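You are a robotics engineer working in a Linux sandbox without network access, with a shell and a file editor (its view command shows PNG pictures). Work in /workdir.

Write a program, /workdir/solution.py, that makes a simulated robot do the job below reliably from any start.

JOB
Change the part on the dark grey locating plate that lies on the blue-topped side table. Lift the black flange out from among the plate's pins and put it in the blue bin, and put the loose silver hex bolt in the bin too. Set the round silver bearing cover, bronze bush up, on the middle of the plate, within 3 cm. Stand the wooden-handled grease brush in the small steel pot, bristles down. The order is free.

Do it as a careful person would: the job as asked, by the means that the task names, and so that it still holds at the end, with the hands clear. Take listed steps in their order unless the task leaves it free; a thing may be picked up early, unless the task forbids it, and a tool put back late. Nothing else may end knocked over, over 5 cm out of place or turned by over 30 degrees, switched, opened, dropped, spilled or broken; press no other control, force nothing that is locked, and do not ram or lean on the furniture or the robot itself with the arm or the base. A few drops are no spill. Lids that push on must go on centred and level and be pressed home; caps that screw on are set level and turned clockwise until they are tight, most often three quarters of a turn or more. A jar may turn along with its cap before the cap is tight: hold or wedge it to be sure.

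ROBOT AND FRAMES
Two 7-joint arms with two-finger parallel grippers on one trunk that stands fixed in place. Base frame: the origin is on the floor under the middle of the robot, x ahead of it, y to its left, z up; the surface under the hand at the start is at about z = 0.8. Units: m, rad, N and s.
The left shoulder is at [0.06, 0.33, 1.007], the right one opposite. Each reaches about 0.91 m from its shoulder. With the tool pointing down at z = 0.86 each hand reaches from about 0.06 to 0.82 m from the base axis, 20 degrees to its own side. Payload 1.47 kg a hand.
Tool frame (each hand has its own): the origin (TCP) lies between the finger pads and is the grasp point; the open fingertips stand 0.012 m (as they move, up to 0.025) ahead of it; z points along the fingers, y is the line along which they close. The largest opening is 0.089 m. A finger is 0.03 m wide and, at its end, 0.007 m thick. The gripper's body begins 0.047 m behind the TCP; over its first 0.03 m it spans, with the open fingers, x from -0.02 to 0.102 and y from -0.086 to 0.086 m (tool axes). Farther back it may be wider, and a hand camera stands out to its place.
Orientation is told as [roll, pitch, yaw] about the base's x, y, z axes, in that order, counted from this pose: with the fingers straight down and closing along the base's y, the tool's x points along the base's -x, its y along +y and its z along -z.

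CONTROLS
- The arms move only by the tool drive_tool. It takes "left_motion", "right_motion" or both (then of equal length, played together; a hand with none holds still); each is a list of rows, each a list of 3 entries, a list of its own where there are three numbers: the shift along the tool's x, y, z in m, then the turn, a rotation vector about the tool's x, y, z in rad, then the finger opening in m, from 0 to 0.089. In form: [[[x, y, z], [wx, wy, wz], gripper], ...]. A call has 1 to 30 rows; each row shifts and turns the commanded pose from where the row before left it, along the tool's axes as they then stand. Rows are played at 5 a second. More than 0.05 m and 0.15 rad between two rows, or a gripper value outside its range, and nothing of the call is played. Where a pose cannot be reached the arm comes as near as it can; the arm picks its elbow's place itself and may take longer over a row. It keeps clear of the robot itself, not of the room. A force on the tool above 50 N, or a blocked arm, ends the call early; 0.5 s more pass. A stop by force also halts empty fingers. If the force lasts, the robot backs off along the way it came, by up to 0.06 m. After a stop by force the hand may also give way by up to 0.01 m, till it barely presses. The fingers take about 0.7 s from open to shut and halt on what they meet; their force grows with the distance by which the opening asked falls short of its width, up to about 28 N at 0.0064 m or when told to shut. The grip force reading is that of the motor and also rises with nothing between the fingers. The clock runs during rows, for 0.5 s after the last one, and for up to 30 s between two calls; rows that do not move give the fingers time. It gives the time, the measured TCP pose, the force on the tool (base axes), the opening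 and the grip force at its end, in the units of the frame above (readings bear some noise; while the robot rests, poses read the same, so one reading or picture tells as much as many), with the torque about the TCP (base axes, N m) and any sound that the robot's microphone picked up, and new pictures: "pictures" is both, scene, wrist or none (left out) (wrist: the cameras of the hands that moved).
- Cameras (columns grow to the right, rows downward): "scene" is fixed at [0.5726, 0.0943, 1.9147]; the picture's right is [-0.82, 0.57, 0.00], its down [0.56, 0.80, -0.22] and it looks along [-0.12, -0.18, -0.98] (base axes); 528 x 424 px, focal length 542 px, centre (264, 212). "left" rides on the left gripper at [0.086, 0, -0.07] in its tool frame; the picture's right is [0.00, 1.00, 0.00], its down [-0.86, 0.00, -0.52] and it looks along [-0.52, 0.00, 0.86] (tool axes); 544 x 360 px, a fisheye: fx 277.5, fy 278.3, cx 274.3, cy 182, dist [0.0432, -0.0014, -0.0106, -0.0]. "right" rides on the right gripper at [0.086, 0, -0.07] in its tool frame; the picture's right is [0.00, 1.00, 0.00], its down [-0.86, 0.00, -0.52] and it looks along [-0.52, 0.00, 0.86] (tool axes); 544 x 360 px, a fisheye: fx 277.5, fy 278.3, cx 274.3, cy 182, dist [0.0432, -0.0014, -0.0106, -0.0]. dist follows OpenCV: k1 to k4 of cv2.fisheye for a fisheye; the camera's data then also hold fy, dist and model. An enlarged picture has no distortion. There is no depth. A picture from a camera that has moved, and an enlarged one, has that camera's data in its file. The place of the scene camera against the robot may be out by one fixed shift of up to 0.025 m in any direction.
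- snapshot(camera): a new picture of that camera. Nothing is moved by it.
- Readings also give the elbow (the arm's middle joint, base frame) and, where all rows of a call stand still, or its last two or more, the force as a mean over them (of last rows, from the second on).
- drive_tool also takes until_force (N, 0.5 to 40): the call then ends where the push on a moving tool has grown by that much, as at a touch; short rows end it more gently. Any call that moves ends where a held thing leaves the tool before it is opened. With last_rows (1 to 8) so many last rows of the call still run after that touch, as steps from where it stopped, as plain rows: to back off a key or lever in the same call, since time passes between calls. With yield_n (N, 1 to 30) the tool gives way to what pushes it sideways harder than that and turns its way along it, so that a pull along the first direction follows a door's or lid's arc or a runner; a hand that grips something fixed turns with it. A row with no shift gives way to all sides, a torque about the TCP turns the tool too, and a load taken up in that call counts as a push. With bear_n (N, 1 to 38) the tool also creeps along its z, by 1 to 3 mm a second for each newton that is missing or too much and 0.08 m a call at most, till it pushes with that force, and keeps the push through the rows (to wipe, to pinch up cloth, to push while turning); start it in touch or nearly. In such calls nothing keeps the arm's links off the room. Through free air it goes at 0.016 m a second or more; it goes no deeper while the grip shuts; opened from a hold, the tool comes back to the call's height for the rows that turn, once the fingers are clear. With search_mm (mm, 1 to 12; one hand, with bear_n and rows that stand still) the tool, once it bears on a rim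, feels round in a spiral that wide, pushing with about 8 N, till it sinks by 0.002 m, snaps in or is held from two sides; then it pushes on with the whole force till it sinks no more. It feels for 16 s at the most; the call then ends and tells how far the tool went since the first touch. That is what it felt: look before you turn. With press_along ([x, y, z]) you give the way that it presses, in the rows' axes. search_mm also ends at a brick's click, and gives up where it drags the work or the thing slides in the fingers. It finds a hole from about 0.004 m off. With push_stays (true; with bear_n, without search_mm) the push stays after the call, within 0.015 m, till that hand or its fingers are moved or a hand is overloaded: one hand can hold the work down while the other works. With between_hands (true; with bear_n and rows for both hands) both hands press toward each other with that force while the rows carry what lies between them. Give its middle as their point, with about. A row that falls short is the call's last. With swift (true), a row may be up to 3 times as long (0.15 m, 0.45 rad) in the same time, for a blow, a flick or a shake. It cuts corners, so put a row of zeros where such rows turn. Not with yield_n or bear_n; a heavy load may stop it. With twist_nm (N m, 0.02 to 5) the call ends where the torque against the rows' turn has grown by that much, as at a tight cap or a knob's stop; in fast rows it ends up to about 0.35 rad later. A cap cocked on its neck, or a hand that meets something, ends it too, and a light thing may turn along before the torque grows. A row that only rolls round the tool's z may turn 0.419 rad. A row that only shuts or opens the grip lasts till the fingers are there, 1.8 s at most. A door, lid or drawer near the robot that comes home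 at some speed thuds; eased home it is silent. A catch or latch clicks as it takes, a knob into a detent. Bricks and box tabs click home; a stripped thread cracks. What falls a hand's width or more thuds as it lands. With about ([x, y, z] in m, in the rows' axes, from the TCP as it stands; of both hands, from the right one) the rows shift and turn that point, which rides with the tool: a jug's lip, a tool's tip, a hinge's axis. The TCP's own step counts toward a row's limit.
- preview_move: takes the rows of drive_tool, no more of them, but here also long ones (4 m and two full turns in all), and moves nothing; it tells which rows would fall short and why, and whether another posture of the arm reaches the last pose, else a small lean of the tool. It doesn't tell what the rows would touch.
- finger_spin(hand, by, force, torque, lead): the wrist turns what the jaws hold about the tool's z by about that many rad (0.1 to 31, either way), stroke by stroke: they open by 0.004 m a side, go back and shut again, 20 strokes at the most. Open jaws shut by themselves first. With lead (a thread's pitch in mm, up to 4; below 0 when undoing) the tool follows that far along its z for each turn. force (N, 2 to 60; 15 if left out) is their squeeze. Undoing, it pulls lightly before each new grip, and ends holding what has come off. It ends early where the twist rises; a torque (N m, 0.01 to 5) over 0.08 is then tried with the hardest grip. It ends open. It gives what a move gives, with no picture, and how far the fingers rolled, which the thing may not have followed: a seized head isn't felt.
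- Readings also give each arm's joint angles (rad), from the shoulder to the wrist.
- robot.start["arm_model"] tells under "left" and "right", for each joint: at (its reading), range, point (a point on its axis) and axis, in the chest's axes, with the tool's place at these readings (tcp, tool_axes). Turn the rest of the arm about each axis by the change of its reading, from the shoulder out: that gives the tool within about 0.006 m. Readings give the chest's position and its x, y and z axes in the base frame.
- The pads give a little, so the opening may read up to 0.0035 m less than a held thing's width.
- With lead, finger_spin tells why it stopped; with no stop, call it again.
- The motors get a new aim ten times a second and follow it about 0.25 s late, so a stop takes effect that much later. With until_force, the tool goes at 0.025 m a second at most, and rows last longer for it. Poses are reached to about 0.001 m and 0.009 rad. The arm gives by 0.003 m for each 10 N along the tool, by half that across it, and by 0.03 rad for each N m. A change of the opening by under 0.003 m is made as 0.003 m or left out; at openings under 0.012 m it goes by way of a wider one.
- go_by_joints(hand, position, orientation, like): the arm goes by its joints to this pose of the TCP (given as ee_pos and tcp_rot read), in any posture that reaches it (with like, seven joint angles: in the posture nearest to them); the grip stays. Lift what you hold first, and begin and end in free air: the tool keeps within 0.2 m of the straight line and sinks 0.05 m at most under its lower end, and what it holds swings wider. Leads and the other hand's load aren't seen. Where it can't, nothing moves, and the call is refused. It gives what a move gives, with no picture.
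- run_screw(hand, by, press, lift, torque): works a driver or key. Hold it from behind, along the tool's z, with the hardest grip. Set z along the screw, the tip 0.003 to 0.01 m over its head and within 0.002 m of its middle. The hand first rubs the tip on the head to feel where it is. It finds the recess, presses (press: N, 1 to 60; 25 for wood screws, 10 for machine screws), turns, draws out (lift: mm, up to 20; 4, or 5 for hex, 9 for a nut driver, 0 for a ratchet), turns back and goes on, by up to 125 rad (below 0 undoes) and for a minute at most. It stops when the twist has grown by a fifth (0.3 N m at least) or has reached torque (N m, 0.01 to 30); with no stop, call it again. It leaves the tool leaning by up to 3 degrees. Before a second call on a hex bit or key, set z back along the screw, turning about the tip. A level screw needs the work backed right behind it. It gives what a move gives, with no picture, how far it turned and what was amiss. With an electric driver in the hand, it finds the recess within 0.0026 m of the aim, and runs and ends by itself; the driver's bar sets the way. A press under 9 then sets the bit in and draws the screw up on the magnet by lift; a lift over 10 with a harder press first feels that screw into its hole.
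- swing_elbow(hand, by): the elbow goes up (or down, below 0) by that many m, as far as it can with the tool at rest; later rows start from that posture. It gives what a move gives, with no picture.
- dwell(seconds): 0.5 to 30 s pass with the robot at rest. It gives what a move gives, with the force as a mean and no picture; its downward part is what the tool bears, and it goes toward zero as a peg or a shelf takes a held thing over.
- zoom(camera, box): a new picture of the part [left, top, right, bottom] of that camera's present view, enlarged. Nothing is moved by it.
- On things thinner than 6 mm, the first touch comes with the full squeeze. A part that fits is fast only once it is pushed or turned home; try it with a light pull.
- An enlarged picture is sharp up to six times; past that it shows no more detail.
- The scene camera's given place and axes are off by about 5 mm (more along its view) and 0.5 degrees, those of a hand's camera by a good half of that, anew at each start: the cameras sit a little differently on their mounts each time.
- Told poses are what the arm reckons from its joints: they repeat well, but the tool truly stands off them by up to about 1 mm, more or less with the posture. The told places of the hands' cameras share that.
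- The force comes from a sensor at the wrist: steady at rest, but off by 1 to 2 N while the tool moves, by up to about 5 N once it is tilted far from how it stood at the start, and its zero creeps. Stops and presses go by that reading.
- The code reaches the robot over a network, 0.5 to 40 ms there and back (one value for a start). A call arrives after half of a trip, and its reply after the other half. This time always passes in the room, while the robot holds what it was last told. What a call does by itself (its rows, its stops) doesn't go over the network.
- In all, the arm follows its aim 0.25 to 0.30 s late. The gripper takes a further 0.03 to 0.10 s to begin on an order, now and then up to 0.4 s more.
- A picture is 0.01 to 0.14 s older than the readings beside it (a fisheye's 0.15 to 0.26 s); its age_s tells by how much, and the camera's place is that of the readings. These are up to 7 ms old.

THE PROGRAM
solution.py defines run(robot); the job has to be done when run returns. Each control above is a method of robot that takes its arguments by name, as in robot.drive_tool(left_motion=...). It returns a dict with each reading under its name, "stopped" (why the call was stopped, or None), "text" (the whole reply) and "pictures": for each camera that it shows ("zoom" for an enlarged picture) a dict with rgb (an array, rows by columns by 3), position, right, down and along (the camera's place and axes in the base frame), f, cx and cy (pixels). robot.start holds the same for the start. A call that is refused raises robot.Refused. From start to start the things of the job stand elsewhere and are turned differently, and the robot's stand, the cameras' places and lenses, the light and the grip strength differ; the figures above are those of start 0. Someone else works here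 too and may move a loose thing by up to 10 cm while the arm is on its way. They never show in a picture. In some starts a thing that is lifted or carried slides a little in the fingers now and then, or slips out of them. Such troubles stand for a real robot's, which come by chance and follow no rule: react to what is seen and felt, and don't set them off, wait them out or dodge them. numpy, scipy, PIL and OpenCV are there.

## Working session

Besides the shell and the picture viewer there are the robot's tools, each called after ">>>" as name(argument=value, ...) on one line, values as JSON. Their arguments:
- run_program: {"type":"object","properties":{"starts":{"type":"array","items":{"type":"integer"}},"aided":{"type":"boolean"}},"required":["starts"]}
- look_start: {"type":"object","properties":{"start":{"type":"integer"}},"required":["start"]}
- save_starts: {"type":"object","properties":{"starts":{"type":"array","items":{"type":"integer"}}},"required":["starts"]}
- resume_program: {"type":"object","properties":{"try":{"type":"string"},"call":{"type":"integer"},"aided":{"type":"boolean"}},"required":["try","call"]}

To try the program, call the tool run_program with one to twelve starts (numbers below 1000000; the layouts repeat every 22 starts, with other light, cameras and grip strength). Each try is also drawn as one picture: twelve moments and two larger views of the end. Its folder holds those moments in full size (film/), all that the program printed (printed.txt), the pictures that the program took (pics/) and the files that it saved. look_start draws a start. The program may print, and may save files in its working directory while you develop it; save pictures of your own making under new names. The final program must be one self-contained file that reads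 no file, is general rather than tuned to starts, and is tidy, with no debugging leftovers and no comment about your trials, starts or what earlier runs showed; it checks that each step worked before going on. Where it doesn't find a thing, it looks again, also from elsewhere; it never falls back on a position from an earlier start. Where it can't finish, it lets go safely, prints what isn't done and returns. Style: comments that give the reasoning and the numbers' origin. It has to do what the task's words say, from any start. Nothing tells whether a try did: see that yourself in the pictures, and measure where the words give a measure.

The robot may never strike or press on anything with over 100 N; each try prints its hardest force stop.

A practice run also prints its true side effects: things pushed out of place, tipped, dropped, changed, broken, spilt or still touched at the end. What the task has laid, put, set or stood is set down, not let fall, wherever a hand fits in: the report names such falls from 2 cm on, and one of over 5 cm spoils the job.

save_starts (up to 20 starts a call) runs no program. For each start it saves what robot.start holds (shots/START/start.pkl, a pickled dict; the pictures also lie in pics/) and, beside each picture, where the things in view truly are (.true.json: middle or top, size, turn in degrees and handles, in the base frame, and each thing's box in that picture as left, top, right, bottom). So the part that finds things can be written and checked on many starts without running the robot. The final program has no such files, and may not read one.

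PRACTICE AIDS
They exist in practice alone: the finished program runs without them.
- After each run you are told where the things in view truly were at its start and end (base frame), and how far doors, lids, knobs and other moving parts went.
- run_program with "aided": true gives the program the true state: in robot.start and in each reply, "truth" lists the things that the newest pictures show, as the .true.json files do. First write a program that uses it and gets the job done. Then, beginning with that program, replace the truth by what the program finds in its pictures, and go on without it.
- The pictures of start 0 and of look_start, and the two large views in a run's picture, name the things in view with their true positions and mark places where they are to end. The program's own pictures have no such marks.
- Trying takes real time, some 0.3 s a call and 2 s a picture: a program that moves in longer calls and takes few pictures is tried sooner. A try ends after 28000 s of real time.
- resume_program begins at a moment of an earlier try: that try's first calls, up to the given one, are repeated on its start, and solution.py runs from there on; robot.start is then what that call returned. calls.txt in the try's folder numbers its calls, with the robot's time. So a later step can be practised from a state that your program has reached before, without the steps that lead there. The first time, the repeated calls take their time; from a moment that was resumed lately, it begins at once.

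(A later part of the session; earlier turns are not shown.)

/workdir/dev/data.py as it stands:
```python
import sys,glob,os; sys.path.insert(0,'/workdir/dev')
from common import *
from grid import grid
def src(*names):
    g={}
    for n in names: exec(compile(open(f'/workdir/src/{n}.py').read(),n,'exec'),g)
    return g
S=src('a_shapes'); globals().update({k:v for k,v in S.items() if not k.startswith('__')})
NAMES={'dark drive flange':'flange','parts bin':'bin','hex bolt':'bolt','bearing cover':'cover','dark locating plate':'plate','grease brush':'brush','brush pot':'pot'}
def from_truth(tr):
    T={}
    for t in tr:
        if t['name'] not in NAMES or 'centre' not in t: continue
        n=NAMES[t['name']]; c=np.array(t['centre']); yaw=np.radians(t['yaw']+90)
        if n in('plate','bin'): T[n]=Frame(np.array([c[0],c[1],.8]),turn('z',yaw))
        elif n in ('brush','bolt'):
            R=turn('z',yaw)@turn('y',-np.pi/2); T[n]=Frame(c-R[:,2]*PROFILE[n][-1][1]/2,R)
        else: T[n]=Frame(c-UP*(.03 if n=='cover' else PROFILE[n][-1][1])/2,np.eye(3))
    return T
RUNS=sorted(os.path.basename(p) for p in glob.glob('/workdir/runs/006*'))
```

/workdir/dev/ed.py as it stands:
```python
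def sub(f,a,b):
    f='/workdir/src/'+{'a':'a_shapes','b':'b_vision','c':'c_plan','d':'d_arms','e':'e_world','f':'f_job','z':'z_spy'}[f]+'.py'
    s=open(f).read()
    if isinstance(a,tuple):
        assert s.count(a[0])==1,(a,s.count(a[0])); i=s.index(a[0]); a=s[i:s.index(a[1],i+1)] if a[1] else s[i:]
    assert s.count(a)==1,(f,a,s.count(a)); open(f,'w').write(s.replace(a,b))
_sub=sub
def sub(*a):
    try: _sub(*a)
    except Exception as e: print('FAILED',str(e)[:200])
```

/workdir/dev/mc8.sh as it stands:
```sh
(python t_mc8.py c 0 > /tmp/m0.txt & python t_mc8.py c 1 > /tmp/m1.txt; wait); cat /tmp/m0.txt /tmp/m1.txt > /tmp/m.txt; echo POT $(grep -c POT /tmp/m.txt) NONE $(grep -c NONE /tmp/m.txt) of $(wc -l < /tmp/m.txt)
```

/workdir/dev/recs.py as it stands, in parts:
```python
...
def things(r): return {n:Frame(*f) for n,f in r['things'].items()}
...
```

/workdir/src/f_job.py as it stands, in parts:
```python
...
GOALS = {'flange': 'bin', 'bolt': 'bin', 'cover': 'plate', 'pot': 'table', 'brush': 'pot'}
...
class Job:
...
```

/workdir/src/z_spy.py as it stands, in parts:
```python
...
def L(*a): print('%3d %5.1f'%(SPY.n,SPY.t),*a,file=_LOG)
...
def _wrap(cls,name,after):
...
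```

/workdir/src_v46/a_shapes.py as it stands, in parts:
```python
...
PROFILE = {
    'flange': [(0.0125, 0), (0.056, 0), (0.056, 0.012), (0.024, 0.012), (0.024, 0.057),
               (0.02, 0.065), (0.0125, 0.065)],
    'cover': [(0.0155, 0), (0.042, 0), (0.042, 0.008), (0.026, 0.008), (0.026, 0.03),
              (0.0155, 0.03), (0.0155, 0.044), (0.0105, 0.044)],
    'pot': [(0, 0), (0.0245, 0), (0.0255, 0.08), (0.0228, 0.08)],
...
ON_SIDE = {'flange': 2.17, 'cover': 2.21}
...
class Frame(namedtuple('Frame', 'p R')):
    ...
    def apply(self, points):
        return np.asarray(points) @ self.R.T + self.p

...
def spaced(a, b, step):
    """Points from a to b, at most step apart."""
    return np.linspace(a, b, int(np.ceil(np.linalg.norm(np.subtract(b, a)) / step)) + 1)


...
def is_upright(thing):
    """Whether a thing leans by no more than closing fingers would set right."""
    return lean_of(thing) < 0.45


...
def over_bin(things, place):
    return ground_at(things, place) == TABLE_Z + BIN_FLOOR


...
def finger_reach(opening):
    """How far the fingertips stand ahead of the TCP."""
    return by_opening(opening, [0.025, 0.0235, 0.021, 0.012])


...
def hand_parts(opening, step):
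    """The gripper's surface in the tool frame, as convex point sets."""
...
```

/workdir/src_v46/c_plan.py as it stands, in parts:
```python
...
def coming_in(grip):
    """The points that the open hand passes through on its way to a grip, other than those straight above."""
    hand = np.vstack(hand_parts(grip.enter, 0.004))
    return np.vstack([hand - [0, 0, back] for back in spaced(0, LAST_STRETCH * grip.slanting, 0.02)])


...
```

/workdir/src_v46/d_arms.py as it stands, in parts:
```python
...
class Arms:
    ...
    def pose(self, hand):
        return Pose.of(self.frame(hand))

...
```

>>> run_program(starts=[122,123,124,130,138,139,146,147], aided=true)

```text
start 122: the program ran to its end; ended at 401 s after 198 calls; force stops 1, the hardest at 50 N; side effects: flange was dropped, not set down; screw was dropped, not set down; cover was dropped, not set down; dark drive flange was let fall 13 cm into its place; hex bolt was let fall 14 cm into its place; bearing cover was let fall 13 cm into its place; picture: runs/048_start122/film.png
truly, at the start (base frame, m): dark drive flange middle [0.73, -0.05, 0.846], turned -90.0 degrees; parts bin middle [0.465, 0.218, 0.862], turned -18.0 degrees; hex bolt middle [0.326, -0.007, 0.807], turned -90.0 degrees; bearing cover middle [0.465, -0.194, 0.815], turned -43.0 degrees; dark locating plate middle [0.73, -0.05, 0.846], turned -90.0 degrees; grease brush middle [0.31, -0.155, 0.811], turned -90.0 degrees; brush pot top [0.535, 0.019, 0.804], turned -33.0 degrees; bronze bush of cover one middle [0.465, -0.194, 0.834], slid to 0.0 (shut 0.0, open 0.014); brush pot middle [0.535, 0.019, 0.84], turned -33.0 degrees
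truly, at the end (base frame, m): dark drive flange middle [0.468, 0.23, 0.839], turned -131.0 degrees; parts bin middle [0.469, 0.217, 0.862], turned -18.0 degrees; hex bolt middle [0.439, 0.148, 0.811], turned 33.0 degrees; bearing cover middle [0.731, -0.05, 0.829], turned -47.0 degrees; dark locating plate middle [0.73, -0.05, 0.846], turned -90.0 degrees; grease brush middle [0.31, -0.155, 0.811], turned -90.0 degrees; brush pot top [0.535, 0.019, 0.804], turned -33.0 degrees
truly, parts that move: bronze bush of cover one slides from 0 (shut) to 14 (open) mm: 0 at the start, 0 to 0 on the way, 0 at the end
Setback: stopped in row 6 (right hand): the held thing left the tool
Setback: stopped in row 6 (right hand): the held thing left the tool
Setback: forced drop of the flange
Setback: no grip on the flange is in reach and has room
Setback: forced drop of the bolt
Setback: no grip on the bolt is in reach and has room
Setback: forced drop of the cover
Setback: no grip on the flange is in reach and has room
Setback: no grip on the bolt is in reach and has room
Not done: the bolt slipped out of the fingers and could not be set down anew.
Not done: the flange slipped out of the fingers and could not be set down anew.

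start 123: the program ran to its end; ended at 381 s after 222 calls; force stops 0; side effects: screw was dropped, not set down; cover was dropped, not set down; hex bolt was let fall 13 cm into its place; bearing cover was let fall 13 cm into its place; picture: runs/048_start123/film.png
truly, at the start (base frame, m): dark drive flange middle [0.78, -0.05, 0.846], turned -90.0 degrees; parts bin middle [0.471, 0.169, 0.862], turned 86.0 degrees; hex bolt middle [0.376, -0.007, 0.807], turned -90.0 degrees; bearing cover middle [0.544, -0.22, 0.815], turned 124.0 degrees; dark locating plate middle [0.78, -0.05, 0.846], turned -90.0 degrees; grease brush middle [0.36, -0.155, 0.811], turned -90.0 degrees; brush pot top [0.483, -0.02, 0.804], turned -19.0 degrees; brush pot middle [0.483, -0.02, 0.84], turned -19.0 degrees; bronze bush of cover one middle [0.544, -0.22, 0.834], slid to 0.0 (shut 0.0, open 0.014)
truly, at the end (base frame, m): dark drive flange middle [0.44, 0.169, 0.836], turned 25.0 degrees; parts bin middle [0.471, 0.169, 0.862], turned 86.0 degrees; hex bolt middle [0.482, 0.179, 0.823], turned 8.0 degrees; bearing cover middle [0.782, -0.049, 0.829], turned -163.0 degrees; dark locating plate middle [0.78, -0.05, 0.846], turned -90.0 degrees; grease brush middle [0.36, -0.155, 0.811], turned -90.0 degrees; brush pot top [0.483, -0.02, 0.804], turned -19.0 degrees
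truly, parts that move: bronze bush of cover one slides from 0 (shut) to 14 (open) mm: 0 at the start, 0 to 0 on the way, 0 at the end
Setback: forced drop of the flange
Setback: forced drop of the bolt
Setback: the fingers closed to 0.020 m instead of 0.010 m
Setback: no grip on the bolt is in reach and has room
Setback: forced drop of the cover
Setback: no grip on the bolt is in reach and has room
Not done: the bolt slipped out of the fingers and could not be set down anew.

start 124: the program ran to its end; ended at 301 s after 167 calls; force stops 0; side effects: screw was dropped, not set down; flange was dropped, not set down; dark drive flange was let fall 11 cm into its place; hex bolt was let fall 14 cm into its place; picture: runs/048_start124/film.png
truly, at the start (base frame, m): dark drive flange middle [0.73, -0.1, 0.846], turned -90.0 degrees; parts bin middle [0.425, 0.148, 0.862], turned 60.0 degrees; hex bolt middle [0.326, -0.057, 0.807], turned -90.0 degrees; bearing cover middle [0.431, -0.104, 0.815], turned -14.0 degrees; dark locating plate middle [0.73, -0.1, 0.846], turned -90.0 degrees; grease brush middle [0.31, -0.205, 0.811], turned -90.0 degrees; brush pot top [0.552, -0.126, 0.804], turned 97.0 degrees; bronze bush of cover one middle [0.431, -0.104, 0.834], slid to 0.0 (shut 0.0, open 0.014); brush pot middle [0.552, -0.126, 0.84], turned 97.0 degrees
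truly, at the end (base frame, m): dark drive flange middle [0.398, 0.164, 0.836], turned -126.0 degrees; parts bin middle [0.425, 0.148, 0.862], turned 60.0 degrees; hex bolt middle [0.519, 0.136, 0.811], turned 2.0 degrees; bearing cover middle [0.73, -0.1, 0.829], turned -40.0 degrees; dark locating plate middle [0.73, -0.1, 0.846], turned -90.0 degrees; grease brush middle [0.31, -0.205, 0.811], turned -90.0 degrees; brush pot top [0.552, -0.126, 0.804], turned 97.0 degrees
truly, parts that move: bronze bush of cover one slides from 0 (shut) to 14 (open) mm: 0 at the start, 0 to 0 on the way, 0 at the end
Setback: forced drop of the flange
Setback: forced drop of the bolt
Setback: no grip on the bolt is in reach and has room
Setback: forced drop of the cover
Setback: no grip on the bolt is in reach and has room
Not done: the bolt slipped out of the fingers and could not be set down anew.

start 130: the program ran to its end; ended at 673 s after 370 calls; force stops 0; side effects: bin blue was pushed out of place; cover was dropped, not set down; flange was dropped, not set down; dark drive flange was let fall 12 cm into its place; bearing cover was let fall 13 cm into its place; picture: runs/048_start130/film.png
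truly, at the start (base frame, m): dark drive flange middle [0.78, -0.05, 0.846], turned -90.0 degrees; parts bin middle [0.459, 0.104, 0.862], turned -90.0 degrees; hex bolt middle [0.376, -0.007, 0.807], turned -90.0 degrees; bearing cover middle [0.53, -0.207, 0.815], turned -12.0 degrees; dark locating plate middle [0.78, -0.05, 0.846], turned -90.0 degrees; grease brush middle [0.36, -0.155, 0.811], turned -90.0 degrees; brush pot top [0.535, -0.048, 0.804], turned 85.0 degrees; bronze bush of cover one middle [0.53, -0.207, 0.834], slid to 0.0 (shut 0.0, open 0.014); brush pot middle [0.535, -0.048, 0.84], turned 85.0 degrees
truly, at the end (base frame, m): dark drive flange middle [0.451, 0.212, 0.839], turned -48.0 degrees; parts bin middle [0.436, 0.183, 0.862], turned -47.0 degrees; hex bolt middle [0.384, 0.098, 0.811], turned -144.0 degrees; bearing cover middle [0.78, -0.05, 0.829], turned 31.0 degrees; dark locating plate middle [0.78, -0.05, 0.846], turned -90.0 degrees; grease brush middle [0.36, -0.155, 0.811], turned -90.0 degrees; brush pot top [0.535, -0.048, 0.804], turned 85.0 degrees
truly, parts that move: bronze bush of cover one slides from 0 (shut) to 14 (open) mm: 0 at the start, 0 to 0 on the way, 0 at the end
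Setback: forced drop of the flange
Setback: forced drop of the bolt
Setback: the fingers closed to 0.016 m instead of 0.010 m
Setback: the fingers closed to 0.020 m instead of 0.010 m
Setback: the fingers closed to 0.022 m instead of 0.010 m
Setback: the fingers closed to 0.020 m instead of 0.010 m
Setback: the fingers closed to 0.017 m instead of 0.010 m
Setback: the fingers closed to 0.028 m instead of 0.010 m
Setback: forced drop of the cover
Setback: the cover is not where it was
Not done: the bolt was not seen in its place (bin).
Not done: the bolt slipped out of the fingers and could not be set down anew.

start 138: the program ran to its end; ended at 349 s after 191 calls; force stops 0; side effects: screw was dropped, not set down; cover was dropped, not set down; flange was dropped, not set down; dark drive flange was let fall 11 cm into its place; hex bolt was let fall 13 cm into its place; bearing cover was let fall 13 cm into its place; picture: runs/048_start138/film.png
truly, at the start (base frame, m): dark drive flange middle [0.73, -0.1, 0.846], turned -90.0 degrees; parts bin middle [0.473, 0.211, 0.862], turned 95.0 degrees; hex bolt middle [0.326, -0.057, 0.807], turned -90.0 degrees; bearing cover middle [0.483, -0.172, 0.815], turned -148.0 degrees; dark locating plate middle [0.73, -0.1, 0.846], turned -90.0 degrees; grease brush middle [0.31, -0.205, 0.811], turned -90.0 degrees; brush pot top [0.508, -0.053, 0.804], turned -19.0 degrees; bronze bush of cover one middle [0.483, -0.172, 0.834], slid to 0.0 (shut 0.0, open 0.014); brush pot middle [0.508, -0.053, 0.84], turned -19.0 degrees
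truly, at the end (base frame, m): dark drive flange middle [0.443, 0.209, 0.836], turned -154.0 degrees; parts bin middle [0.473, 0.211, 0.862], turned 95.0 degrees; hex bolt middle [0.494, 0.171, 0.819], turned -166.0 degrees; bearing cover middle [0.73, -0.1, 0.829], turned -129.0 degrees; dark locating plate middle [0.73, -0.1, 0.846], turned -90.0 degrees; grease brush middle [0.31, -0.205, 0.811], turned -90.0 degrees; brush pot top [0.508, -0.053, 0.804], turned -19.0 degrees
truly, parts that move: bronze bush of cover one slides from 0 (shut) to 14 (open) mm: 0 at the start, 0 to 0 on the way, 0 at the end
Setback: forced drop of the flange
Setback: forced drop of the bolt
Setback: forced drop of the cover
Not done: the bolt was not seen in its place (bin).
Not done: the bolt slipped out of the fingers and could not be set down anew.

start 139: the program ran to its end; ended at 441 s after 226 calls; force stops 0; side effects: flange was dropped, not set down; screw was dropped, not set down; cover was dropped, not set down; dark drive flange was let fall 14 cm into its place; hex bolt was let fall 14 cm into its place; bearing cover was let fall 12 cm into its place; picture: runs/048_start139/film.png
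truly, at the start (base frame, m): dark drive flange middle [0.73, -0.1, 0.846], turned -90.0 degrees; parts bin middle [0.452, 0.16, 0.862], turned -34.0 degrees; hex bolt middle [0.326, -0.057, 0.807], turned -90.0 degrees; bearing cover middle [0.506, -0.226, 0.815], turned 87.0 degrees; dark locating plate middle [0.73, -0.1, 0.846], turned -90.0 degrees; grease brush middle [0.31, -0.205, 0.811], turned -90.0 degrees; brush pot top [0.464, -0.099, 0.804], turned 111.0 degrees; brush pot middle [0.464, -0.099, 0.84], turned 111.0 degrees; bronze bush of cover one middle [0.506, -0.226, 0.834], slid to 0.0 (shut 0.0, open 0.014)
truly, at the end (base frame, m): dark drive flange middle [0.464, 0.21, 0.836], turned -148.0 degrees; parts bin middle [0.45, 0.162, 0.862], turned -34.0 degrees; hex bolt middle [0.417, 0.094, 0.811], turned -91.0 degrees; bearing cover middle [0.73, -0.097, 0.829], turned 99.0 degrees; dark locating plate middle [0.73, -0.1, 0.846], turned -90.0 degrees; grease brush middle [0.31, -0.205, 0.811], turned -90.0 degrees; brush pot top [0.464, -0.099, 0.804], turned 111.0 degrees
truly, parts that move: bronze bush of cover one slides from 0 (shut) to 14 (open) mm: 0 at the start, 0 to 0 on the way, 0 at the end
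Setback: forced drop of the flange
Setback: stopped in row 2 (right hand): the force on the tool changed by as much as was asked
Setback: stopped in row 3 (right hand): the force on the tool changed by as much as was asked
Setback: stopped in row 3 (right hand): the force on the tool changed by as much as was asked
Setback: stopped in row 3 (left hand): the force on the tool changed by as much as was asked
Setback: stopped in row 3 (right hand): the force on the tool changed by as much as was asked
Setback: stopped in row 3 (left hand): the force on the tool changed by as much as was asked
Setback: stopped in row 3 (right hand): the force on the tool changed by as much as was asked
Setback: forced drop of the bolt
Setback: no grip on the bolt is in reach and has room
Setback: forced drop of the cover
Setback: no grip on the bolt is in reach and has room
Not done: the flange was not seen in its place (bin).
Not done: the bolt slipped out of the fingers and could not be set down anew.
Not done: the flange slipped out of the fingers and could not be set down anew.

start 146: the program ran to its end; ended at 293 s after 165 calls; force stops 0; side effects: screw was dropped, not set down; cover was dropped, not set down; hex bolt was let fall 14 cm into its place; bearing cover was let fall 13 cm into its place; picture: runs/048_start146/film.png
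truly, at the start (base frame, m): dark drive flange middle [0.73, -0.1, 0.846], turned -90.0 degrees; parts bin middle [0.425, 0.148, 0.862], turned 60.0 degrees; hex bolt middle [0.326, -0.057, 0.807], turned -90.0 degrees; bearing cover middle [0.431, -0.104, 0.815], turned -14.0 degrees; dark locating plate middle [0.73, -0.1, 0.846], turned -90.0 degrees; grease brush middle [0.31, -0.205, 0.811], turned -90.0 degrees; brush pot top [0.552, -0.126, 0.804], turned 97.0 degrees; bronze bush of cover one middle [0.431, -0.104, 0.834], slid to 0.0 (shut 0.0, open 0.014); brush pot middle [0.552, -0.126, 0.84], turned 97.0 degrees
truly, at the end (base frame, m): dark drive flange middle [0.397, 0.164, 0.836], turned -115.0 degrees; parts bin middle [0.425, 0.148, 0.862], turned 60.0 degrees; hex bolt middle [0.415, 0.094, 0.811], turned -96.0 degrees; bearing cover middle [0.73, -0.102, 0.829], turned -41.0 degrees; dark locating plate middle [0.73, -0.1, 0.846], turned -90.0 degrees; grease brush middle [0.31, -0.205, 0.811], turned -90.0 degrees; brush pot top [0.552, -0.126, 0.804], turned 97.0 degrees
truly, parts that move: bronze bush of cover one slides from 0 (shut) to 14 (open) mm: 0 at the start, 0 to 0 on the way, 0 at the end
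Setback: forced drop of the flange
Setback: forced drop of the bolt
Setback: no grip on the bolt is in reach and has room
Setback: forced drop of the cover
Setback: no grip on the bolt is in reach and has room
Not done: the bolt slipped out of the fingers and could not be set down anew.

start 147: the program ran to its end; ended at 324 s after 178 calls; force stops 0; side effects: screw was dropped, not set down; cover was dropped, not set down; flange was dropped, not set down; dark drive flange was let fall 12 cm into its place; hex bolt was let fall 14 cm into its place; bearing cover was let fall 13 cm into its place; picture: runs/048_start147/film.png
truly, at the start (base frame, m): dark drive flange middle [0.73, -0.05, 0.846], turned -90.0 degrees; parts bin middle [0.461, 0.179, 0.862], turned 160.0 degrees; hex bolt middle [0.326, -0.007, 0.807], turned -90.0 degrees; bearing cover middle [0.49, -0.213, 0.815], turned -11.0 degrees; dark locating plate middle [0.73, -0.05, 0.846], turned -90.0 degrees; grease brush middle [0.31, -0.155, 0.811], turned -90.0 degrees; brush pot top [0.47, -0.038, 0.804], turned -156.0 degrees; bronze bush of cover one middle [0.49, -0.213, 0.834], slid to 0.0 (shut 0.0, open 0.014); brush pot middle [0.47, -0.038, 0.84], turned -156.0 degrees
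truly, at the end (base frame, m): dark drive flange middle [0.457, 0.156, 0.836], turned -85.0 degrees; parts bin middle [0.461, 0.179, 0.862], turned 160.0 degrees; hex bolt middle [0.517, 0.221, 0.811], turned 79.0 degrees; bearing cover middle [0.729, -0.051, 0.829], turned -1.0 degrees; dark locating plate middle [0.73, -0.05, 0.846], turned -90.0 degrees; grease brush middle [0.31, -0.155, 0.811], turned -90.0 degrees; brush pot top [0.47, -0.038, 0.804], turned -156.0 degrees
truly, parts that move: bronze bush of cover one slides from 0 (shut) to 14 (open) mm: 0 at the start, 0 to 0 on the way, 0 at the end
Setback: forced drop of the flange
Setback: forced drop of the bolt
Setback: no grip on the bolt is in reach and has room
Setback: forced drop of the cover
Setback: stopped in row 5 (left hand): the force on the tool changed by as much as was asked
Setback: no grip on the bolt is in reach and has room
Not done: the bolt slipped out of the fingers and could not be set down anew.
```

```bash
cd /workdir && for s in 130 139; do echo == $s; grep -v -e fingers -e '  follow' -e SETBACK runs/048_start$s/log.txt | sed -n '/FORCED DROP/,$p' | cut -c1-165 | head -26; done; for s in 122 123 124 138 146 147; do echo == $s; grep -v -e fingers -e '  follow' -e SETBACK runs/048_start$s/log.txt | grep -A3 'DROP flange' | cut -c1-165; done; grep -B3 -A2 ' stop .*50' runs/048_start122/log.txt | cut -c1-200 | head -20
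```

```text
== 130
 60 121.8 FORCED DROP flange 0.038 [0.066 0.007 0.178]
 68 131.5 survey pla 1 bin 1 cov 0 pot 1 bru 0 bol 1 fla 1 missing [] [('flange', [0.503, 0.116, 0.839], 123)]
 69 131.5 PLAN flange  right room 20 h-264 t0 r-34 [0.494 0.115 0.897] -> right room 10 h90 t0 r-34 [0.481 0.103 0.897]
 71 151.8 look right flange pla 1 bin 5 cov 0 pot 1 bru 0 bol 1 fla 1
 73 156.1 look right flange pla 1 bin 3 cov 0 pot 1 bru 0 bol 1 fla 1
 79 160.4 look right flange pla 1 bin 3 cov 0 pot 1 bru 0 bol 1 fla 1
 82 165.8 look right None pla 1 bin 1 cov 0 pot 5 bru 1 bol 1 *fla 1 [-0.002 -0.028  0.054] 0.012
 83 165.8   put False right room 14 h90 t0 r-34 [0.483 0.106 0.898]
 86 168.3 look right bin pla 1 bin 0 cov 0 pot 5 bru 1 bol 1 *fla 0 [-0.002 -0.028  0.053] 0.012
 86 168.3   put False right room 10 h90 t0 r-34 [0.483 0.106 0.897]
 88 175.3 look right bin pla 1 bin 0 cov 0 pot 5 bru 1 bol 1 *fla 2 [-0.    -0.028  0.053] 0.012
 89 179.2 stop stopped in row 12 (right hand): the force on the tool changed by as much as was asked; the [([0.4828, 0.108, 0.8977], [0.5, 0.0, -8.1], 0.012)]
 90 179.2 look right bin pla 1 bin 0 cov 0 pot 5 bru 1 bol 1 *fla 2 [-0.    -0.028  0.053] 0.012
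 92 184.7 DONE flange
 98 191.7 survey pla 1 bin 0 cov 0 pot 1 bru 0 bol 1 fla 2 missing [] [('flange', [0.492, 0.106, 0.839], 123)]
 99 191.7 PLAN bolt staged left room 14 h262 t-22 r0 [ 0.375 -0.011  0.828] -> left room 20 h-110 t-22 r0 [0.688 0.17  0.829]
101 213.1 look left bolt pla 1 bin 0 cov 0 pot 1 bru 0 bol 1 fla 2
103 218.3 look left bolt pla 1 bin 0 cov 0 pot 1 bru 0 bol 1 fla 2
105 222.2 look left bolt pla 1 bin 0 cov 0 pot 1 bru 0 bol 1 fla 2
108 228.0 look left None pla 1 bin 0 cov 0 pot 1 bru 0 fla 2 *bol 0 [0.003 0.    0.021] 0.0484
109 228.0   put True left room 20 h-110 t-22 r0 [0.688 0.17  0.83 ]
110 228.0 preview left hand would fall short: row 2, 3, 4, 5, 6 (row 2: the arm is stretched; short by 0.028 m and 0.0 rad; another posture of the arm reaches the la
111 228.0 preview left hand would fall short: row 3, 4, 5, 6 (row 3: the arm is stretched; short by 0.052 m and 0.035 rad; another posture of the arm reaches the las
112 228.0 preview left hand would fall short: row 2, 3, 4, 5 (row 2: the arm is stretched; short by 0.013 m and 0.0 rad; another posture of the arm reaches the last 
113 228.0 preview left hand would fall short: row 3, 4 (row 3: the arm is stretched; short by 0.021 m and 0.017 rad; another posture of the arm reaches the last pose
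116 232.4 look left None pla 1 bin 0 cov 0 pot 1 bru 0 fla 2 *bol 0 [0.003 0.    0.021] 0.0484
== 139
 31  69.5 FORCED DROP flange 0.032 [ 0.045 -0.03   0.178]
 40  81.5 survey pla 4 bin 4 fla 5 cov 4 pot 5 bru 4 bol 4 missing [] [('flange', [0.464, 0.21, 0.836], 180)]
 41  81.5 PLAN flange staged right room 4 h100 t20 r0 [0.463 0.213 0.845] -> right room 20 h80 t20 r0 [ 0.525 -0.007  0.842]
 44  94.5 look right flange pla 4 bin 3 fla 1 cov 4 pot 5 bru 4 bol 4
 46  98.7 look right flange pla 4 bin 3 fla 1 cov 4 pot 5 bru 4 bol 4
 47 100.9 stop stopped in row 2 (right hand): the force on the tool changed by as much as was asked; the  [([0.4654, 0.2095, 0.8912], [0.3, -0.3, 1.3], 0.0721)]
 55 111.3 survey pla 4 bin 3 fla 1 cov 4 pot 5 bru 4 bol 4 missing [] [('flange', [0.464, 0.21, 0.836], 180)]
 56 111.3 PLAN flange  right room 4 h100 t20 r0 [0.463 0.217 0.857] -> right room 6 h100 t20 r0 [0.455 0.192 0.857]
 59 125.8 look right flange pla 4 bin 2 fla 2 cov 4 pot 5 bru 4 bol 4
 61 129.4 look right flange pla 4 bin 2 fla 0 cov 4 pot 5 bru 4 bol 4
 62 132.1 stop stopped in row 3 (right hand): the force on the tool changed by as much as was asked; the  [([0.4641, 0.2158, 0.8945], [0.5, -0.3, 1.2], 0.0581)]
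 70 142.5 survey pla 4 bin 2 fla 0 cov 4 pot 4 bru 4 bol 4 missing [] [('flange', [0.464, 0.21, 0.836], 180)]
 71 142.5 PLAN flange  right room 4 h100 t20 r0 [0.463 0.216 0.857] -> right room 6 h100 t20 r0 [0.464 0.205 0.857]
 74 156.1 look right flange pla 4 bin 3 fla 1 cov 4 pot 4 bru 4 bol 4
 76 160.5 look right flange pla 4 bin 3 fla 1 cov 4 pot 4 bru 4 bol 4
 77 163.1 stop stopped in row 3 (right hand): the force on the tool changed by as much as was asked; the  [([0.463, 0.2175, 0.8945], [0.4, -0.3, 0.9], 0.0581)]
 85 173.7 survey pla 4 bin 3 fla 1 cov 4 pot 5 bru 4 bol 4 missing [] [('flange', [0.464, 0.21, 0.836], 180)]
 86 173.7 PLAN flange  left room 4 h100 t20 r0 [0.462 0.217 0.857] -> left room 6 h-80 t20 r0 [0.468 0.174 0.857]
 88 184.2 look left flange pla 4 bin 2 fla 1 cov 4 pot 5 bru 4 bol 4
 90 187.9 look left flange pla 4 bin 2 fla 1 cov 4 pot 5 bru 4 bol 4
 91 190.2 stop stopped in row 3 (left hand): the force on the tool changed by as much as was asked; the c [([0.4636, 0.2154, 0.8946], [-1.0, 1.0, 0.7], 0.0581)]
 98 197.3 survey pla 4 bin 2 fla 1 cov 4 pot 4 bru 4 bol 4 missing [] [('flange', [0.464, 0.21, 0.836], 180)]
 99 197.3 PLAN flange  right room 6 h100 t20 r0 [0.463 0.216 0.857] -> right room 6 h100 t20 r0 [0.455 0.191 0.857]
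102 211.5 look right flange pla 4 bin 3 fla 1 cov 4 pot 4 bru 4 bol 4
104 215.2 look right flange pla 4 bin 3 fla 0 cov 4 pot 4 bru 4 bol 4
105 217.8 stop stopped in row 3 (right hand): the force on the tool changed by as much as was asked; the  [([0.4635, 0.217, 0.8944], [0.0, 0.1, 1.1], 0.0581)]
== 122
 64 135.6 FORCED DROP flange 0.034 [ 0.017 -0.023  0.177]
 65 136.3 stop stopped in row 1 (right hand): the force on the tool passed its limit at 50 N (the reading [([0.4991, 0.2368, 1.0049], [0.2, 0.2, 0.6], 0.0525)]
 73 147.4 survey pla 3 bin 7 cov 3 pot 4 bru 3 bol 3 fla 6 missing [] [('flange', [0.468, 0.23, 0.839], 123)]
 75 164.0 look left pla 3 bin 2 cov 2 pot 2 bru 2 bol 1 fla 2
== 123
 58 123.5 FORCED DROP flange 0.031 [-0.004  0.007  0.178]
 59 124.8 heard thud
 67 134.6 survey pla 1 bin 1 fla 2 cov 2 pot 2 bru 1 bol 2 missing [] []
 68 134.6 PLAN flange  left room 8 h-70 t8 r0 [0.478 0.16  0.857] -> left room 8 h40 t8 r0 [0.438 0.178 0.857]
== 124
 32  69.1 FORCED DROP flange 0.017 [ 0.014 -0.001  0.179]
 33  71.4 heard thud
 41  81.2 survey pla 1 bin 1 fla 1 cov 0 pot 1 bru 0 bol 1 missing [] []
 42  81.2 PLAN flange  right room 10 h60 t8 r0 [0.414 0.163 0.857] -> right room 8 h90 t8 r0 [0.398 0.169 0.857]
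== 138
 31  69.2 FORCED DROP flange 0.004 [ 0.029 -0.004  0.177]
 40  81.3 survey pla 2 bin 3 fla 3 cov 3 pot 3 bru 2 bol 2 missing [] []
 41  81.3 PLAN flange  left room 6 h60 t8 r0 [0.445 0.217 0.857] -> left room 8 h-40 t8 r0 [0.448 0.202 0.857]
 43  91.2 look left flange pla 2 bin 1 fla 0 cov 3 pot 3 bru 2 bol 2
== 146
 32  68.9 FORCED DROP flange 0.061 [-0.03  -0.007  0.178]
 33  71.0 heard thud
 40  80.0 survey pla 0 bin 1 fla 2 cov 1 pot 0 bru 1 bol 1 missing [] []
 41  80.0 PLAN flange  right room 14 h50 t8 r0 [0.46  0.145 0.857] -> right room 8 h90 t8 r0 [0.398 0.169 0.857]
== 147
 33  71.1 FORCED DROP flange 0.016 [0.026 0.011 0.178]
 42  83.3 survey pla 3 bin 3 fla 4 cov 2 pot 3 bru 4 bol 4 missing [] []
 43  83.3 PLAN flange  right room 10 h20 t14 r0 [0.464 0.159 0.857] -> right room 8 h20 t14 r0 [0.457 0.154 0.857]
 46  96.8 look right flange pla 3 bin 2 fla 1 cov 4 pot 3 bru 4 bol 4
 23  57.1 look right flange pla 2 bin 7 fla 1 cov 3 pot 4 bru 3 bol 4
 25  61.2 look right flange pla 1 bin 7 fla 1 cov 3 pot 4 bru 3 bol 4
 26  63.4   fingers 0.0 0.048 [-0.3, -0.2, 0.7] Pose(p=array([ 0.7283, -0.0497,  0.8585]), heading=np.float64(-0.0015775915680297514), tilt=np.float64(0.4700098927389943), roll=np.float64(-0.006240967
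 27  65.0 stop stopped in row 6 (right hand): the held thing left the tool; the commanded pose is now the [([0.729, -0.0501, 0.9534], [0.1, -0.5, 0.3], 0.0)]
 27  65.0 SETBACK in transfer stopped in row 6 (right hand): the held thing left the tool; the commanded pose is now the measured one
 28  66.2   fingers 0.0 0.0 [0.0, 0.1, 0.1] Pose(p=array([ 0.7291, -0.0498,  0.9534]), heading=np.float64(-0.0015926535897931304), tilt=np.float64(0.469), roll=np.float64(0.0))
--
 61 131.1 look right None pla 3 bin 7 cov 3 pot 4 bru 3 bol 3 *fla 1 [-0.012 -0.001  0.018] 0.0464
 62 131.1   put False right room 6 h30 t18 r0 [0.49  0.26  0.856]
 64 135.6 FORCED DROP flange 0.034 [ 0.017 -0.023  0.177]
 65 136.3 stop stopped in row 1 (right hand): the force on the tool passed its limit at 50 N (the reading [([0.4991, 0.2368, 1.0049], [0.2, 0.2, 0.6], 0.0525)]
 65 136.3   fingers 0.055 0.0525 [0.2, 0.2, 0.6] Pose(p=array([0.4991, 0.2368, 1.0049]), heading=np.float64(0.5098804430360698), tilt=np.float64(0.33501552521265254), roll=np.float64(0.009444086082307
 65 136.3 SETBACK in transfer forced drop of the flange
--
168 348.1 look right None pla 2 bin 2 fla 2 pot 2 bru 1 bol 3 *cov 1 [-0.004 -0.001  0.013] 0.0515
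169 348.1   put False right room 20 h20 t19 r0 [ 0.731 -0.049  0.85 ]
171 354.0 look right plate pla 1 bin 2 fla 2 pot 2 bru 1 bol 3 *cov 1 [-0.004 -0.002  0.013] 0.0515
172 357.6 stop stopped in row 11 (right hand): the force on the tool changed by as much as was asked; the [([0.7312, -0.0504, 0.8515], [0.7, -0.6, -1.6], 0.0515)]
173 357.6 look right plate pla 2 bin 2 fla 2 pot 2 bru 1 bol 3 *cov 1 [-0.004 -0.002  0.013] 0.0515
174 359.6   fingers 0.066 0.0664 [0.7, -0.4, 0.4] Pose(p=array([ 0.7306, -0.0508,  0.8513]), heading=np.float64(0.34893133814105365), tilt=np.float64(0.33700062411720116), roll=np.float64(-0.001887501
```

```bash
cd /workdir && grep -v -e '  follow' -e SETBACK -e preview runs/048_start130/log.txt | sed -n '/^116 /,$p' | cut -c1-150 | head -48
```

```text
116 232.4 look left None pla 1 bin 0 cov 0 pot 1 bru 0 fla 2 *bol 0 [0.003 0.    0.021] 0.0484
118 238.4 look left None pla 1 bin 0 cov 0 pot 1 bru 0 fla 2 *bol 1 [0.003 0.    0.021] 0.0484
119 241.4 stop stopped in row 11 (left hand): the force on the tool changed by as much as was asked; the  [([0.6886, 0.1704, 0.8283], [1.6, -0.9, 1.8]
120 241.4 look left None pla 1 bin 0 cov 0 pot 1 bru 0 fla 2 *bol 1 [0.003 0.    0.021] 0.0484
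121 243.2   fingers 0.058 0.058 [1.7, -0.9, 1.1] Pose(p=array([0.6886, 0.1704, 0.8283]), heading=np.float64(-1.919215115466562), tilt=np.float64(-0.38
122 245.3 DONE bolt
129 254.0 survey pla 1 bin 0 fla 2 cov 0 pot 1 bru 0 bol 3 missing [] [('flange', [0.492, 0.106, 0.839], 123)]
130 254.0 PLAN bolt  left room 20 h337 t0 r0 [0.684 0.179 0.826] -> left room 10 h-160 t0 r0 [0.395 0.107 0.83 ]
132 267.4 look left bolt pla 1 bin 0 fla 2 cov 0 pot 1 bru 0 bol 2
134 272.4 look left bolt pla 1 bin 0 fla 2 cov 0 pot 1 bru 0 bol 2
136 276.4 look left bolt pla 1 bin 0 fla 2 cov 0 pot 1 bru 0 bol 2
137 278.6   fingers 0.0 0.01 [0.2, -0.4, 0.7] Pose(p=array([0.684 , 0.177 , 0.8263]), heading=np.float64(-0.38756765348563044), tilt=np.float64(-0.005
139 281.1 look left None pla 1 bin 0 fla 2 cov 0 pot 1 bru 0 *bol 2 [0.005 0.    0.018] 0.01
140 281.1   put False left room 10 h-160 t0 r0 [0.395 0.107 0.83 ]
142 286.6 FORCED DROP bolt 0.026 [-0.048 -0.014  0.153]
143 287.9 heard thud
143 287.9   fingers 0.021 0.0204 [0.2, -0.2, 0.5] Pose(p=array([0.4163, 0.0931, 0.9715]), heading=np.float64(-2.628582653513126), tilt=np.float64(-0.0
144 289.3   fingers 0.0 0.0 [0.4, -0.3, 0.4] Pose(p=array([0.4163, 0.0931, 0.9715]), heading=np.float64(-2.6285726534764606), tilt=np.float64(-0.00400
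150 297.4 survey pla 1 bin 0 fla 2 cov 0 pot 1 bru 0 bol 2 missing [] [('flange', [0.492, 0.106, 0.839], 123)]
151 297.4 PLAN bolt  left room 4 h-94 t-5 r0 [0.354 0.094 0.831] -> left room 8 h10 t-5 r0 [0.423 0.106 0.832]
153 310.4 look left bolt pla 1 bin 1 fla 3 cov 0 pot 1 bru 0 bol 1
159 316.1 look left bolt pla 1 bin 1 fla 3 cov 0 pot 1 bru 0 bol 1
165 319.9 look left bolt pla 1 bin 1 fla 3 cov 0 pot 1 bru 0 bol 1
166 326.4   fingers 0.0 0.0164 [-3.1, 0.2, 2.8] Pose(p=array([0.355 , 0.0944, 0.8311]), heading=np.float64(-1.6719760660636052), tilt=np.float64(-0.09
167 327.7   fingers 0.038 0.0384 [0.7, -0.5, 0.6] Pose(p=array([0.3556, 0.0937, 0.8314]), heading=np.float64(-1.6845926535897933), tilt=np.float64(-0.
174 336.3 survey pla 1 bin 3 fla 2 cov 0 pot 1 bru 0 bol 3 missing [] [('flange', [0.496, 0.105, 0.839], 123)]
175 336.3 PLAN bolt  left room 4 h-81 t-5 r0 [0.356 0.094 0.831] -> left room 6 h-90 t-5 r0 [0.412 0.092 0.832]
177 348.7 look left bolt pla 1 bin 1 fla 3 cov 0 pot 1 bru 0 bol 1
183 354.3 look left bolt pla 1 bin 1 fla 3 cov 0 pot 1 bru 0 bol 1
189 358.1 look left bolt pla 1 bin 1 fla 3 cov 0 pot 1 bru 0 bol 1
190 364.5   fingers 0.0 0.02 [-0.3, -2.9, 2.8] Pose(p=array([0.358 , 0.0922, 0.8312]), heading=np.float64(-1.4499830159966873), tilt=np.float64(-0.087
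191 365.9   fingers 0.046 0.046 [0.3, -0.6, 0.8] Pose(p=array([0.3577, 0.0939, 0.8302]), heading=np.float64(-1.423853325238987), tilt=np.float64(-0.08
198 374.0 survey pla 1 bin 3 fla 1 cov 0 pot 1 bru 0 bol 4 missing [] [('flange', [0.497, 0.106, 0.839], 123)]
199 374.0 PLAN bolt  right room 4 h113 t-5 r0 [0.357 0.094 0.831] -> right room 10 h170 t-5 r0 [0.397 0.101 0.832]
205 388.6 look right bolt pla 1 bin 3 fla 1 cov 0 pot 1 bru 2 bol 4
211 393.6 look right bolt pla 1 bin 3 fla 1 cov 0 pot 1 bru 2 bol 4
217 397.6 look right bolt pla 1 bin 3 fla 1 cov 0 pot 1 bru 2 bol 4
218 404.1   fingers 0.0 0.0216 [0.4, -2.9, 1.2] Pose(p=array([0.3576, 0.093 , 0.8312]), heading=np.float64(1.9575926535897934), tilt=np.float64(-0.100
219 405.6   fingers 0.054 0.054 [-0.3, -0.4, -0.2] Pose(p=array([0.357 , 0.0949, 0.8307]), heading=np.float64(1.9829481856777535), tilt=np.float64(-0.
226 415.0 survey pla 1 bin 1 cov 0 pot 1 bru 0 bol 3 fla 2 missing [] [('flange', [0.49, 0.14, 0.839], 124)]
227 415.0 PLAN bolt  right room 8 h128 t-10 r0 [0.357 0.095 0.832] -> right room 8 h160 t-10 r0 [0.404 0.104 0.833]
233 434.7 look right bolt pla 1 bin 3 cov 0 pot 1 bru 0 bol 3 fla 1
239 439.9 look right bolt pla 1 bin 3 cov 0 pot 1 bru 0 bol 3 fla 1
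245 444.0 look right bolt pla 1 bin 3 cov 0 pot 1 bru 0 bol 3 fla 1
246 450.5   fingers 0.0 0.0196 [0.9, -3.6, 2.4] Pose(p=array([0.3583, 0.0934, 0.8332]), heading=np.float64(2.2202482155794314), tilt=np.float64(-0.185
247 452.9   fingers 0.062 0.062 [-0.7, -0.9, -0.2] Pose(p=array([0.3582, 0.0933, 0.8331]), heading=np.float64(2.2072413895565903), tilt=np.float64(-0.
254 462.4 survey pla 1 bin 1 cov 0 pot 1 bru 0 bol 3 fla 2 missing [] [('flange', [0.47, 0.181, 0.839], 123)]
255 462.4 PLAN bolt  left room 2 h-56 t0 r0 [0.362 0.102 0.83 ] -> left room 10 h-140 t0 r0 [0.388 0.123 0.83 ]
```

View /workdir/runs/048_start130/film.png

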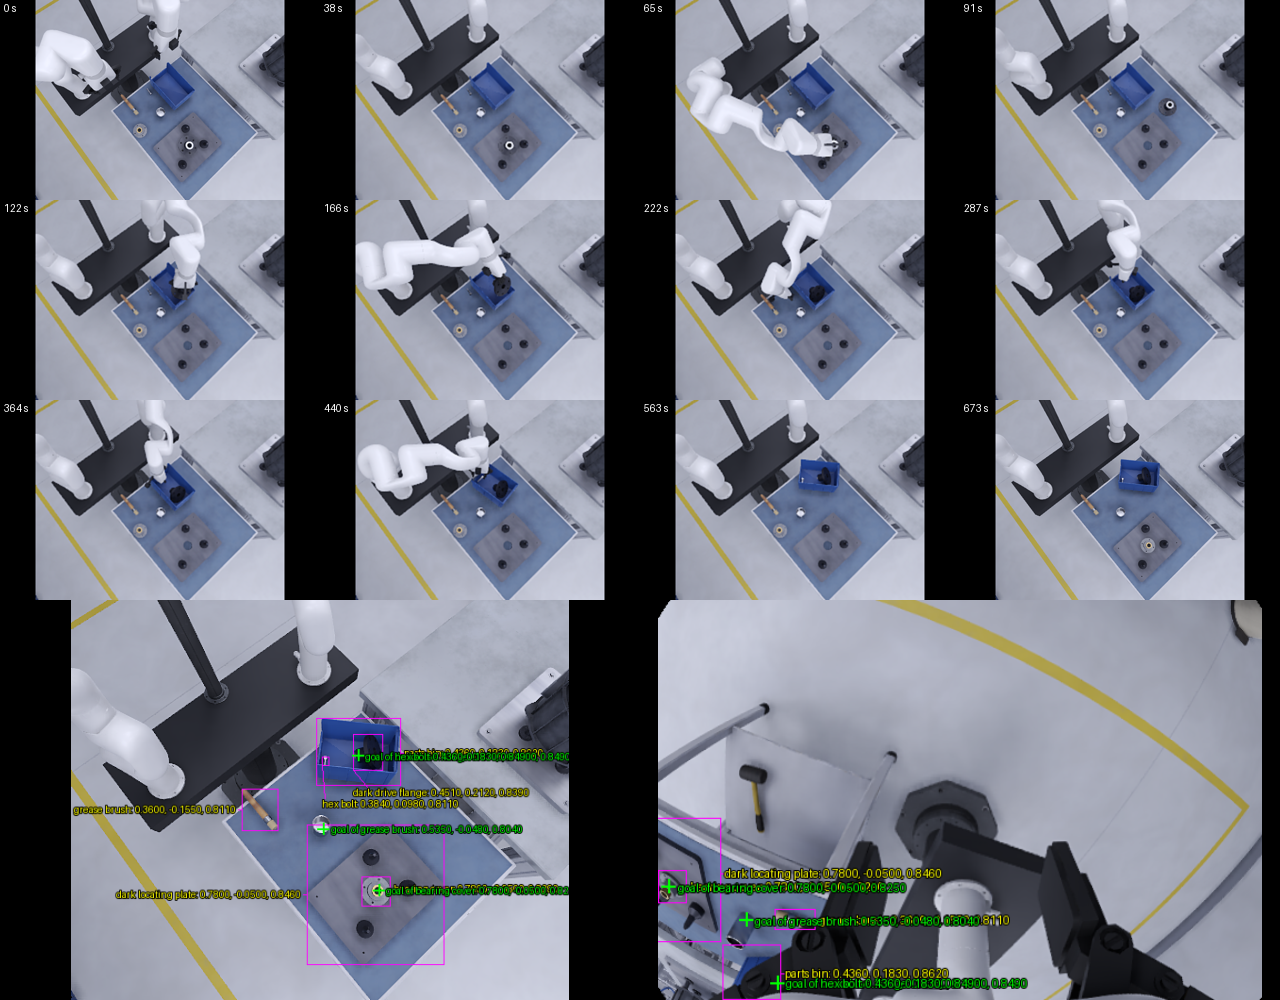

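```bash
cd /workdir/dev && (python t_plan2.py > /tmp/p_before.txt &) ; sleep 8; cat > /tmp/e5.py <<'E'
import sys; sys.path.insert(0,'/workdir/dev')
from ed import sub
sub('c',('def coming_in(grip):','    return np.vstack([hand - '),'''def coming_in(grip):
    """The points that the open hand passes through on its way to a grip, other than those straight above.
    The gap between the fingers counts too: they must not close on a wall along with the thing."""
    gap = spaced((0, -grip.enter / 2, 0), (0, grip.enter / 2, 0), 0.002)
    hand = np.vstack(hand_parts(grip.enter, 0.004) + [gap])
''')
sub('f',"""        self.staged, self.fallen, self.hemmed_in = set(), set(), Counter()
        self.pot_home, self.bin_moved = None, False
""","""        self.staged, self.hemmed_in, self.fell_in_try = set(), Counter(), {}
        self.pot_home, self.bin_moved = None, False
""")
sub('f',("        # What has slipped and fallen into its place","        offset = things[GOALS"),"""        # A flange or cover that has fallen into its place may sit cocked, so one more try seats it by hand.
        # To a bolt or a toppled flange in the bin the hand can hardly get without pushing the bin about.
        if self.fell_in_try.get(name) == self.tries[name] and name in ON_SIDE and is_upright(things[name]):
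            return False
""")
sub('f',"        self.fallen.discard(name)\n","        self.fell_in_try.pop(name, None)\n")
sub('f',"            self.fallen.add(name)\n","            self.fell_in_try[name] = self.tries[name]\n")
sub('f',"""    for name in job.fallen:
        print(f'Not done: the {name} slipped out of the fingers and could not be set down anew.')""","""    for name in job.fell_in_try:
        print(f'The {name} slipped out of the fingers and was not set down anew.')""")
sub('f',"""    def choose_set_down(self""","""    def needs_new_grip(self):
        \"\"\"Whether the flange, not yet over the bin, has slid by over a third of the 25 mm that the pads took.\"\"\"
        name, hand, grip, in_hand = self.world.load
        if name != 'flange' or grip.slanting or over_bin(self.world.things, self.arms.pose(hand).p):
            return False
        hub_end = in_hand.apply([0, 0, PROFILE[name][4][1]])
        return finger_reach(grip.width) - hub_end[2] < 0.016

    def choose_set_down(self""")
sub('f',"""            option = self.choose_set_down(staged, option)
""","""            staged = staged or (not option and self.needs_new_grip())
            option = self.choose_set_down(staged, option)
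""")
sub('z',"    if r.start.get('time_s',0)>1: j.fallen=set(FALLEN)\n","")
sub('z',"_wrap(Job,'empty_hand'","_wrap(Job,'needs_new_grip',lambda j,r:r and L('NEW GRIP'))\n_wrap(Job,'empty_hand'")
E
python /tmp/e5.py; python t_plan2.py > /tmp/p_after.txt; sleep 5; diff <(sed 's/ [0-9]*s$//' /tmp/p_before.txt) <(sed 's/ [0-9]*s$//' /tmp/p_after.txt) && echo same plans; wc -l /tmp/p_*.txt
```

```text
same plans
  22 /tmp/p_after.txt
  22 /tmp/p_before.txt
  44 total
```

```bash
cd /workdir/dev && (timeout 280 python t_mc8.py 0 & timeout 280 python t_mc8.py 1; wait); bash mc8.sh; grep -e NONE -e POT /tmp/m.txt; cd .. && ./build.sh z_spy.py
```

```text
10 of 550
8 of 500
POT 0 NONE 0 of 20
1927 ../solution.py
```

```bash
cd /workdir && cat > src/z_fl.py <<'E'
_i3=Job.__init__
def _i4(j,r):
    _i3(j,r); j.order=['flange','pot']
Job.__init__=_i4
E
./build.sh "z_spy.py z_fl.py"
```

```text
1933 ../solution.py
```

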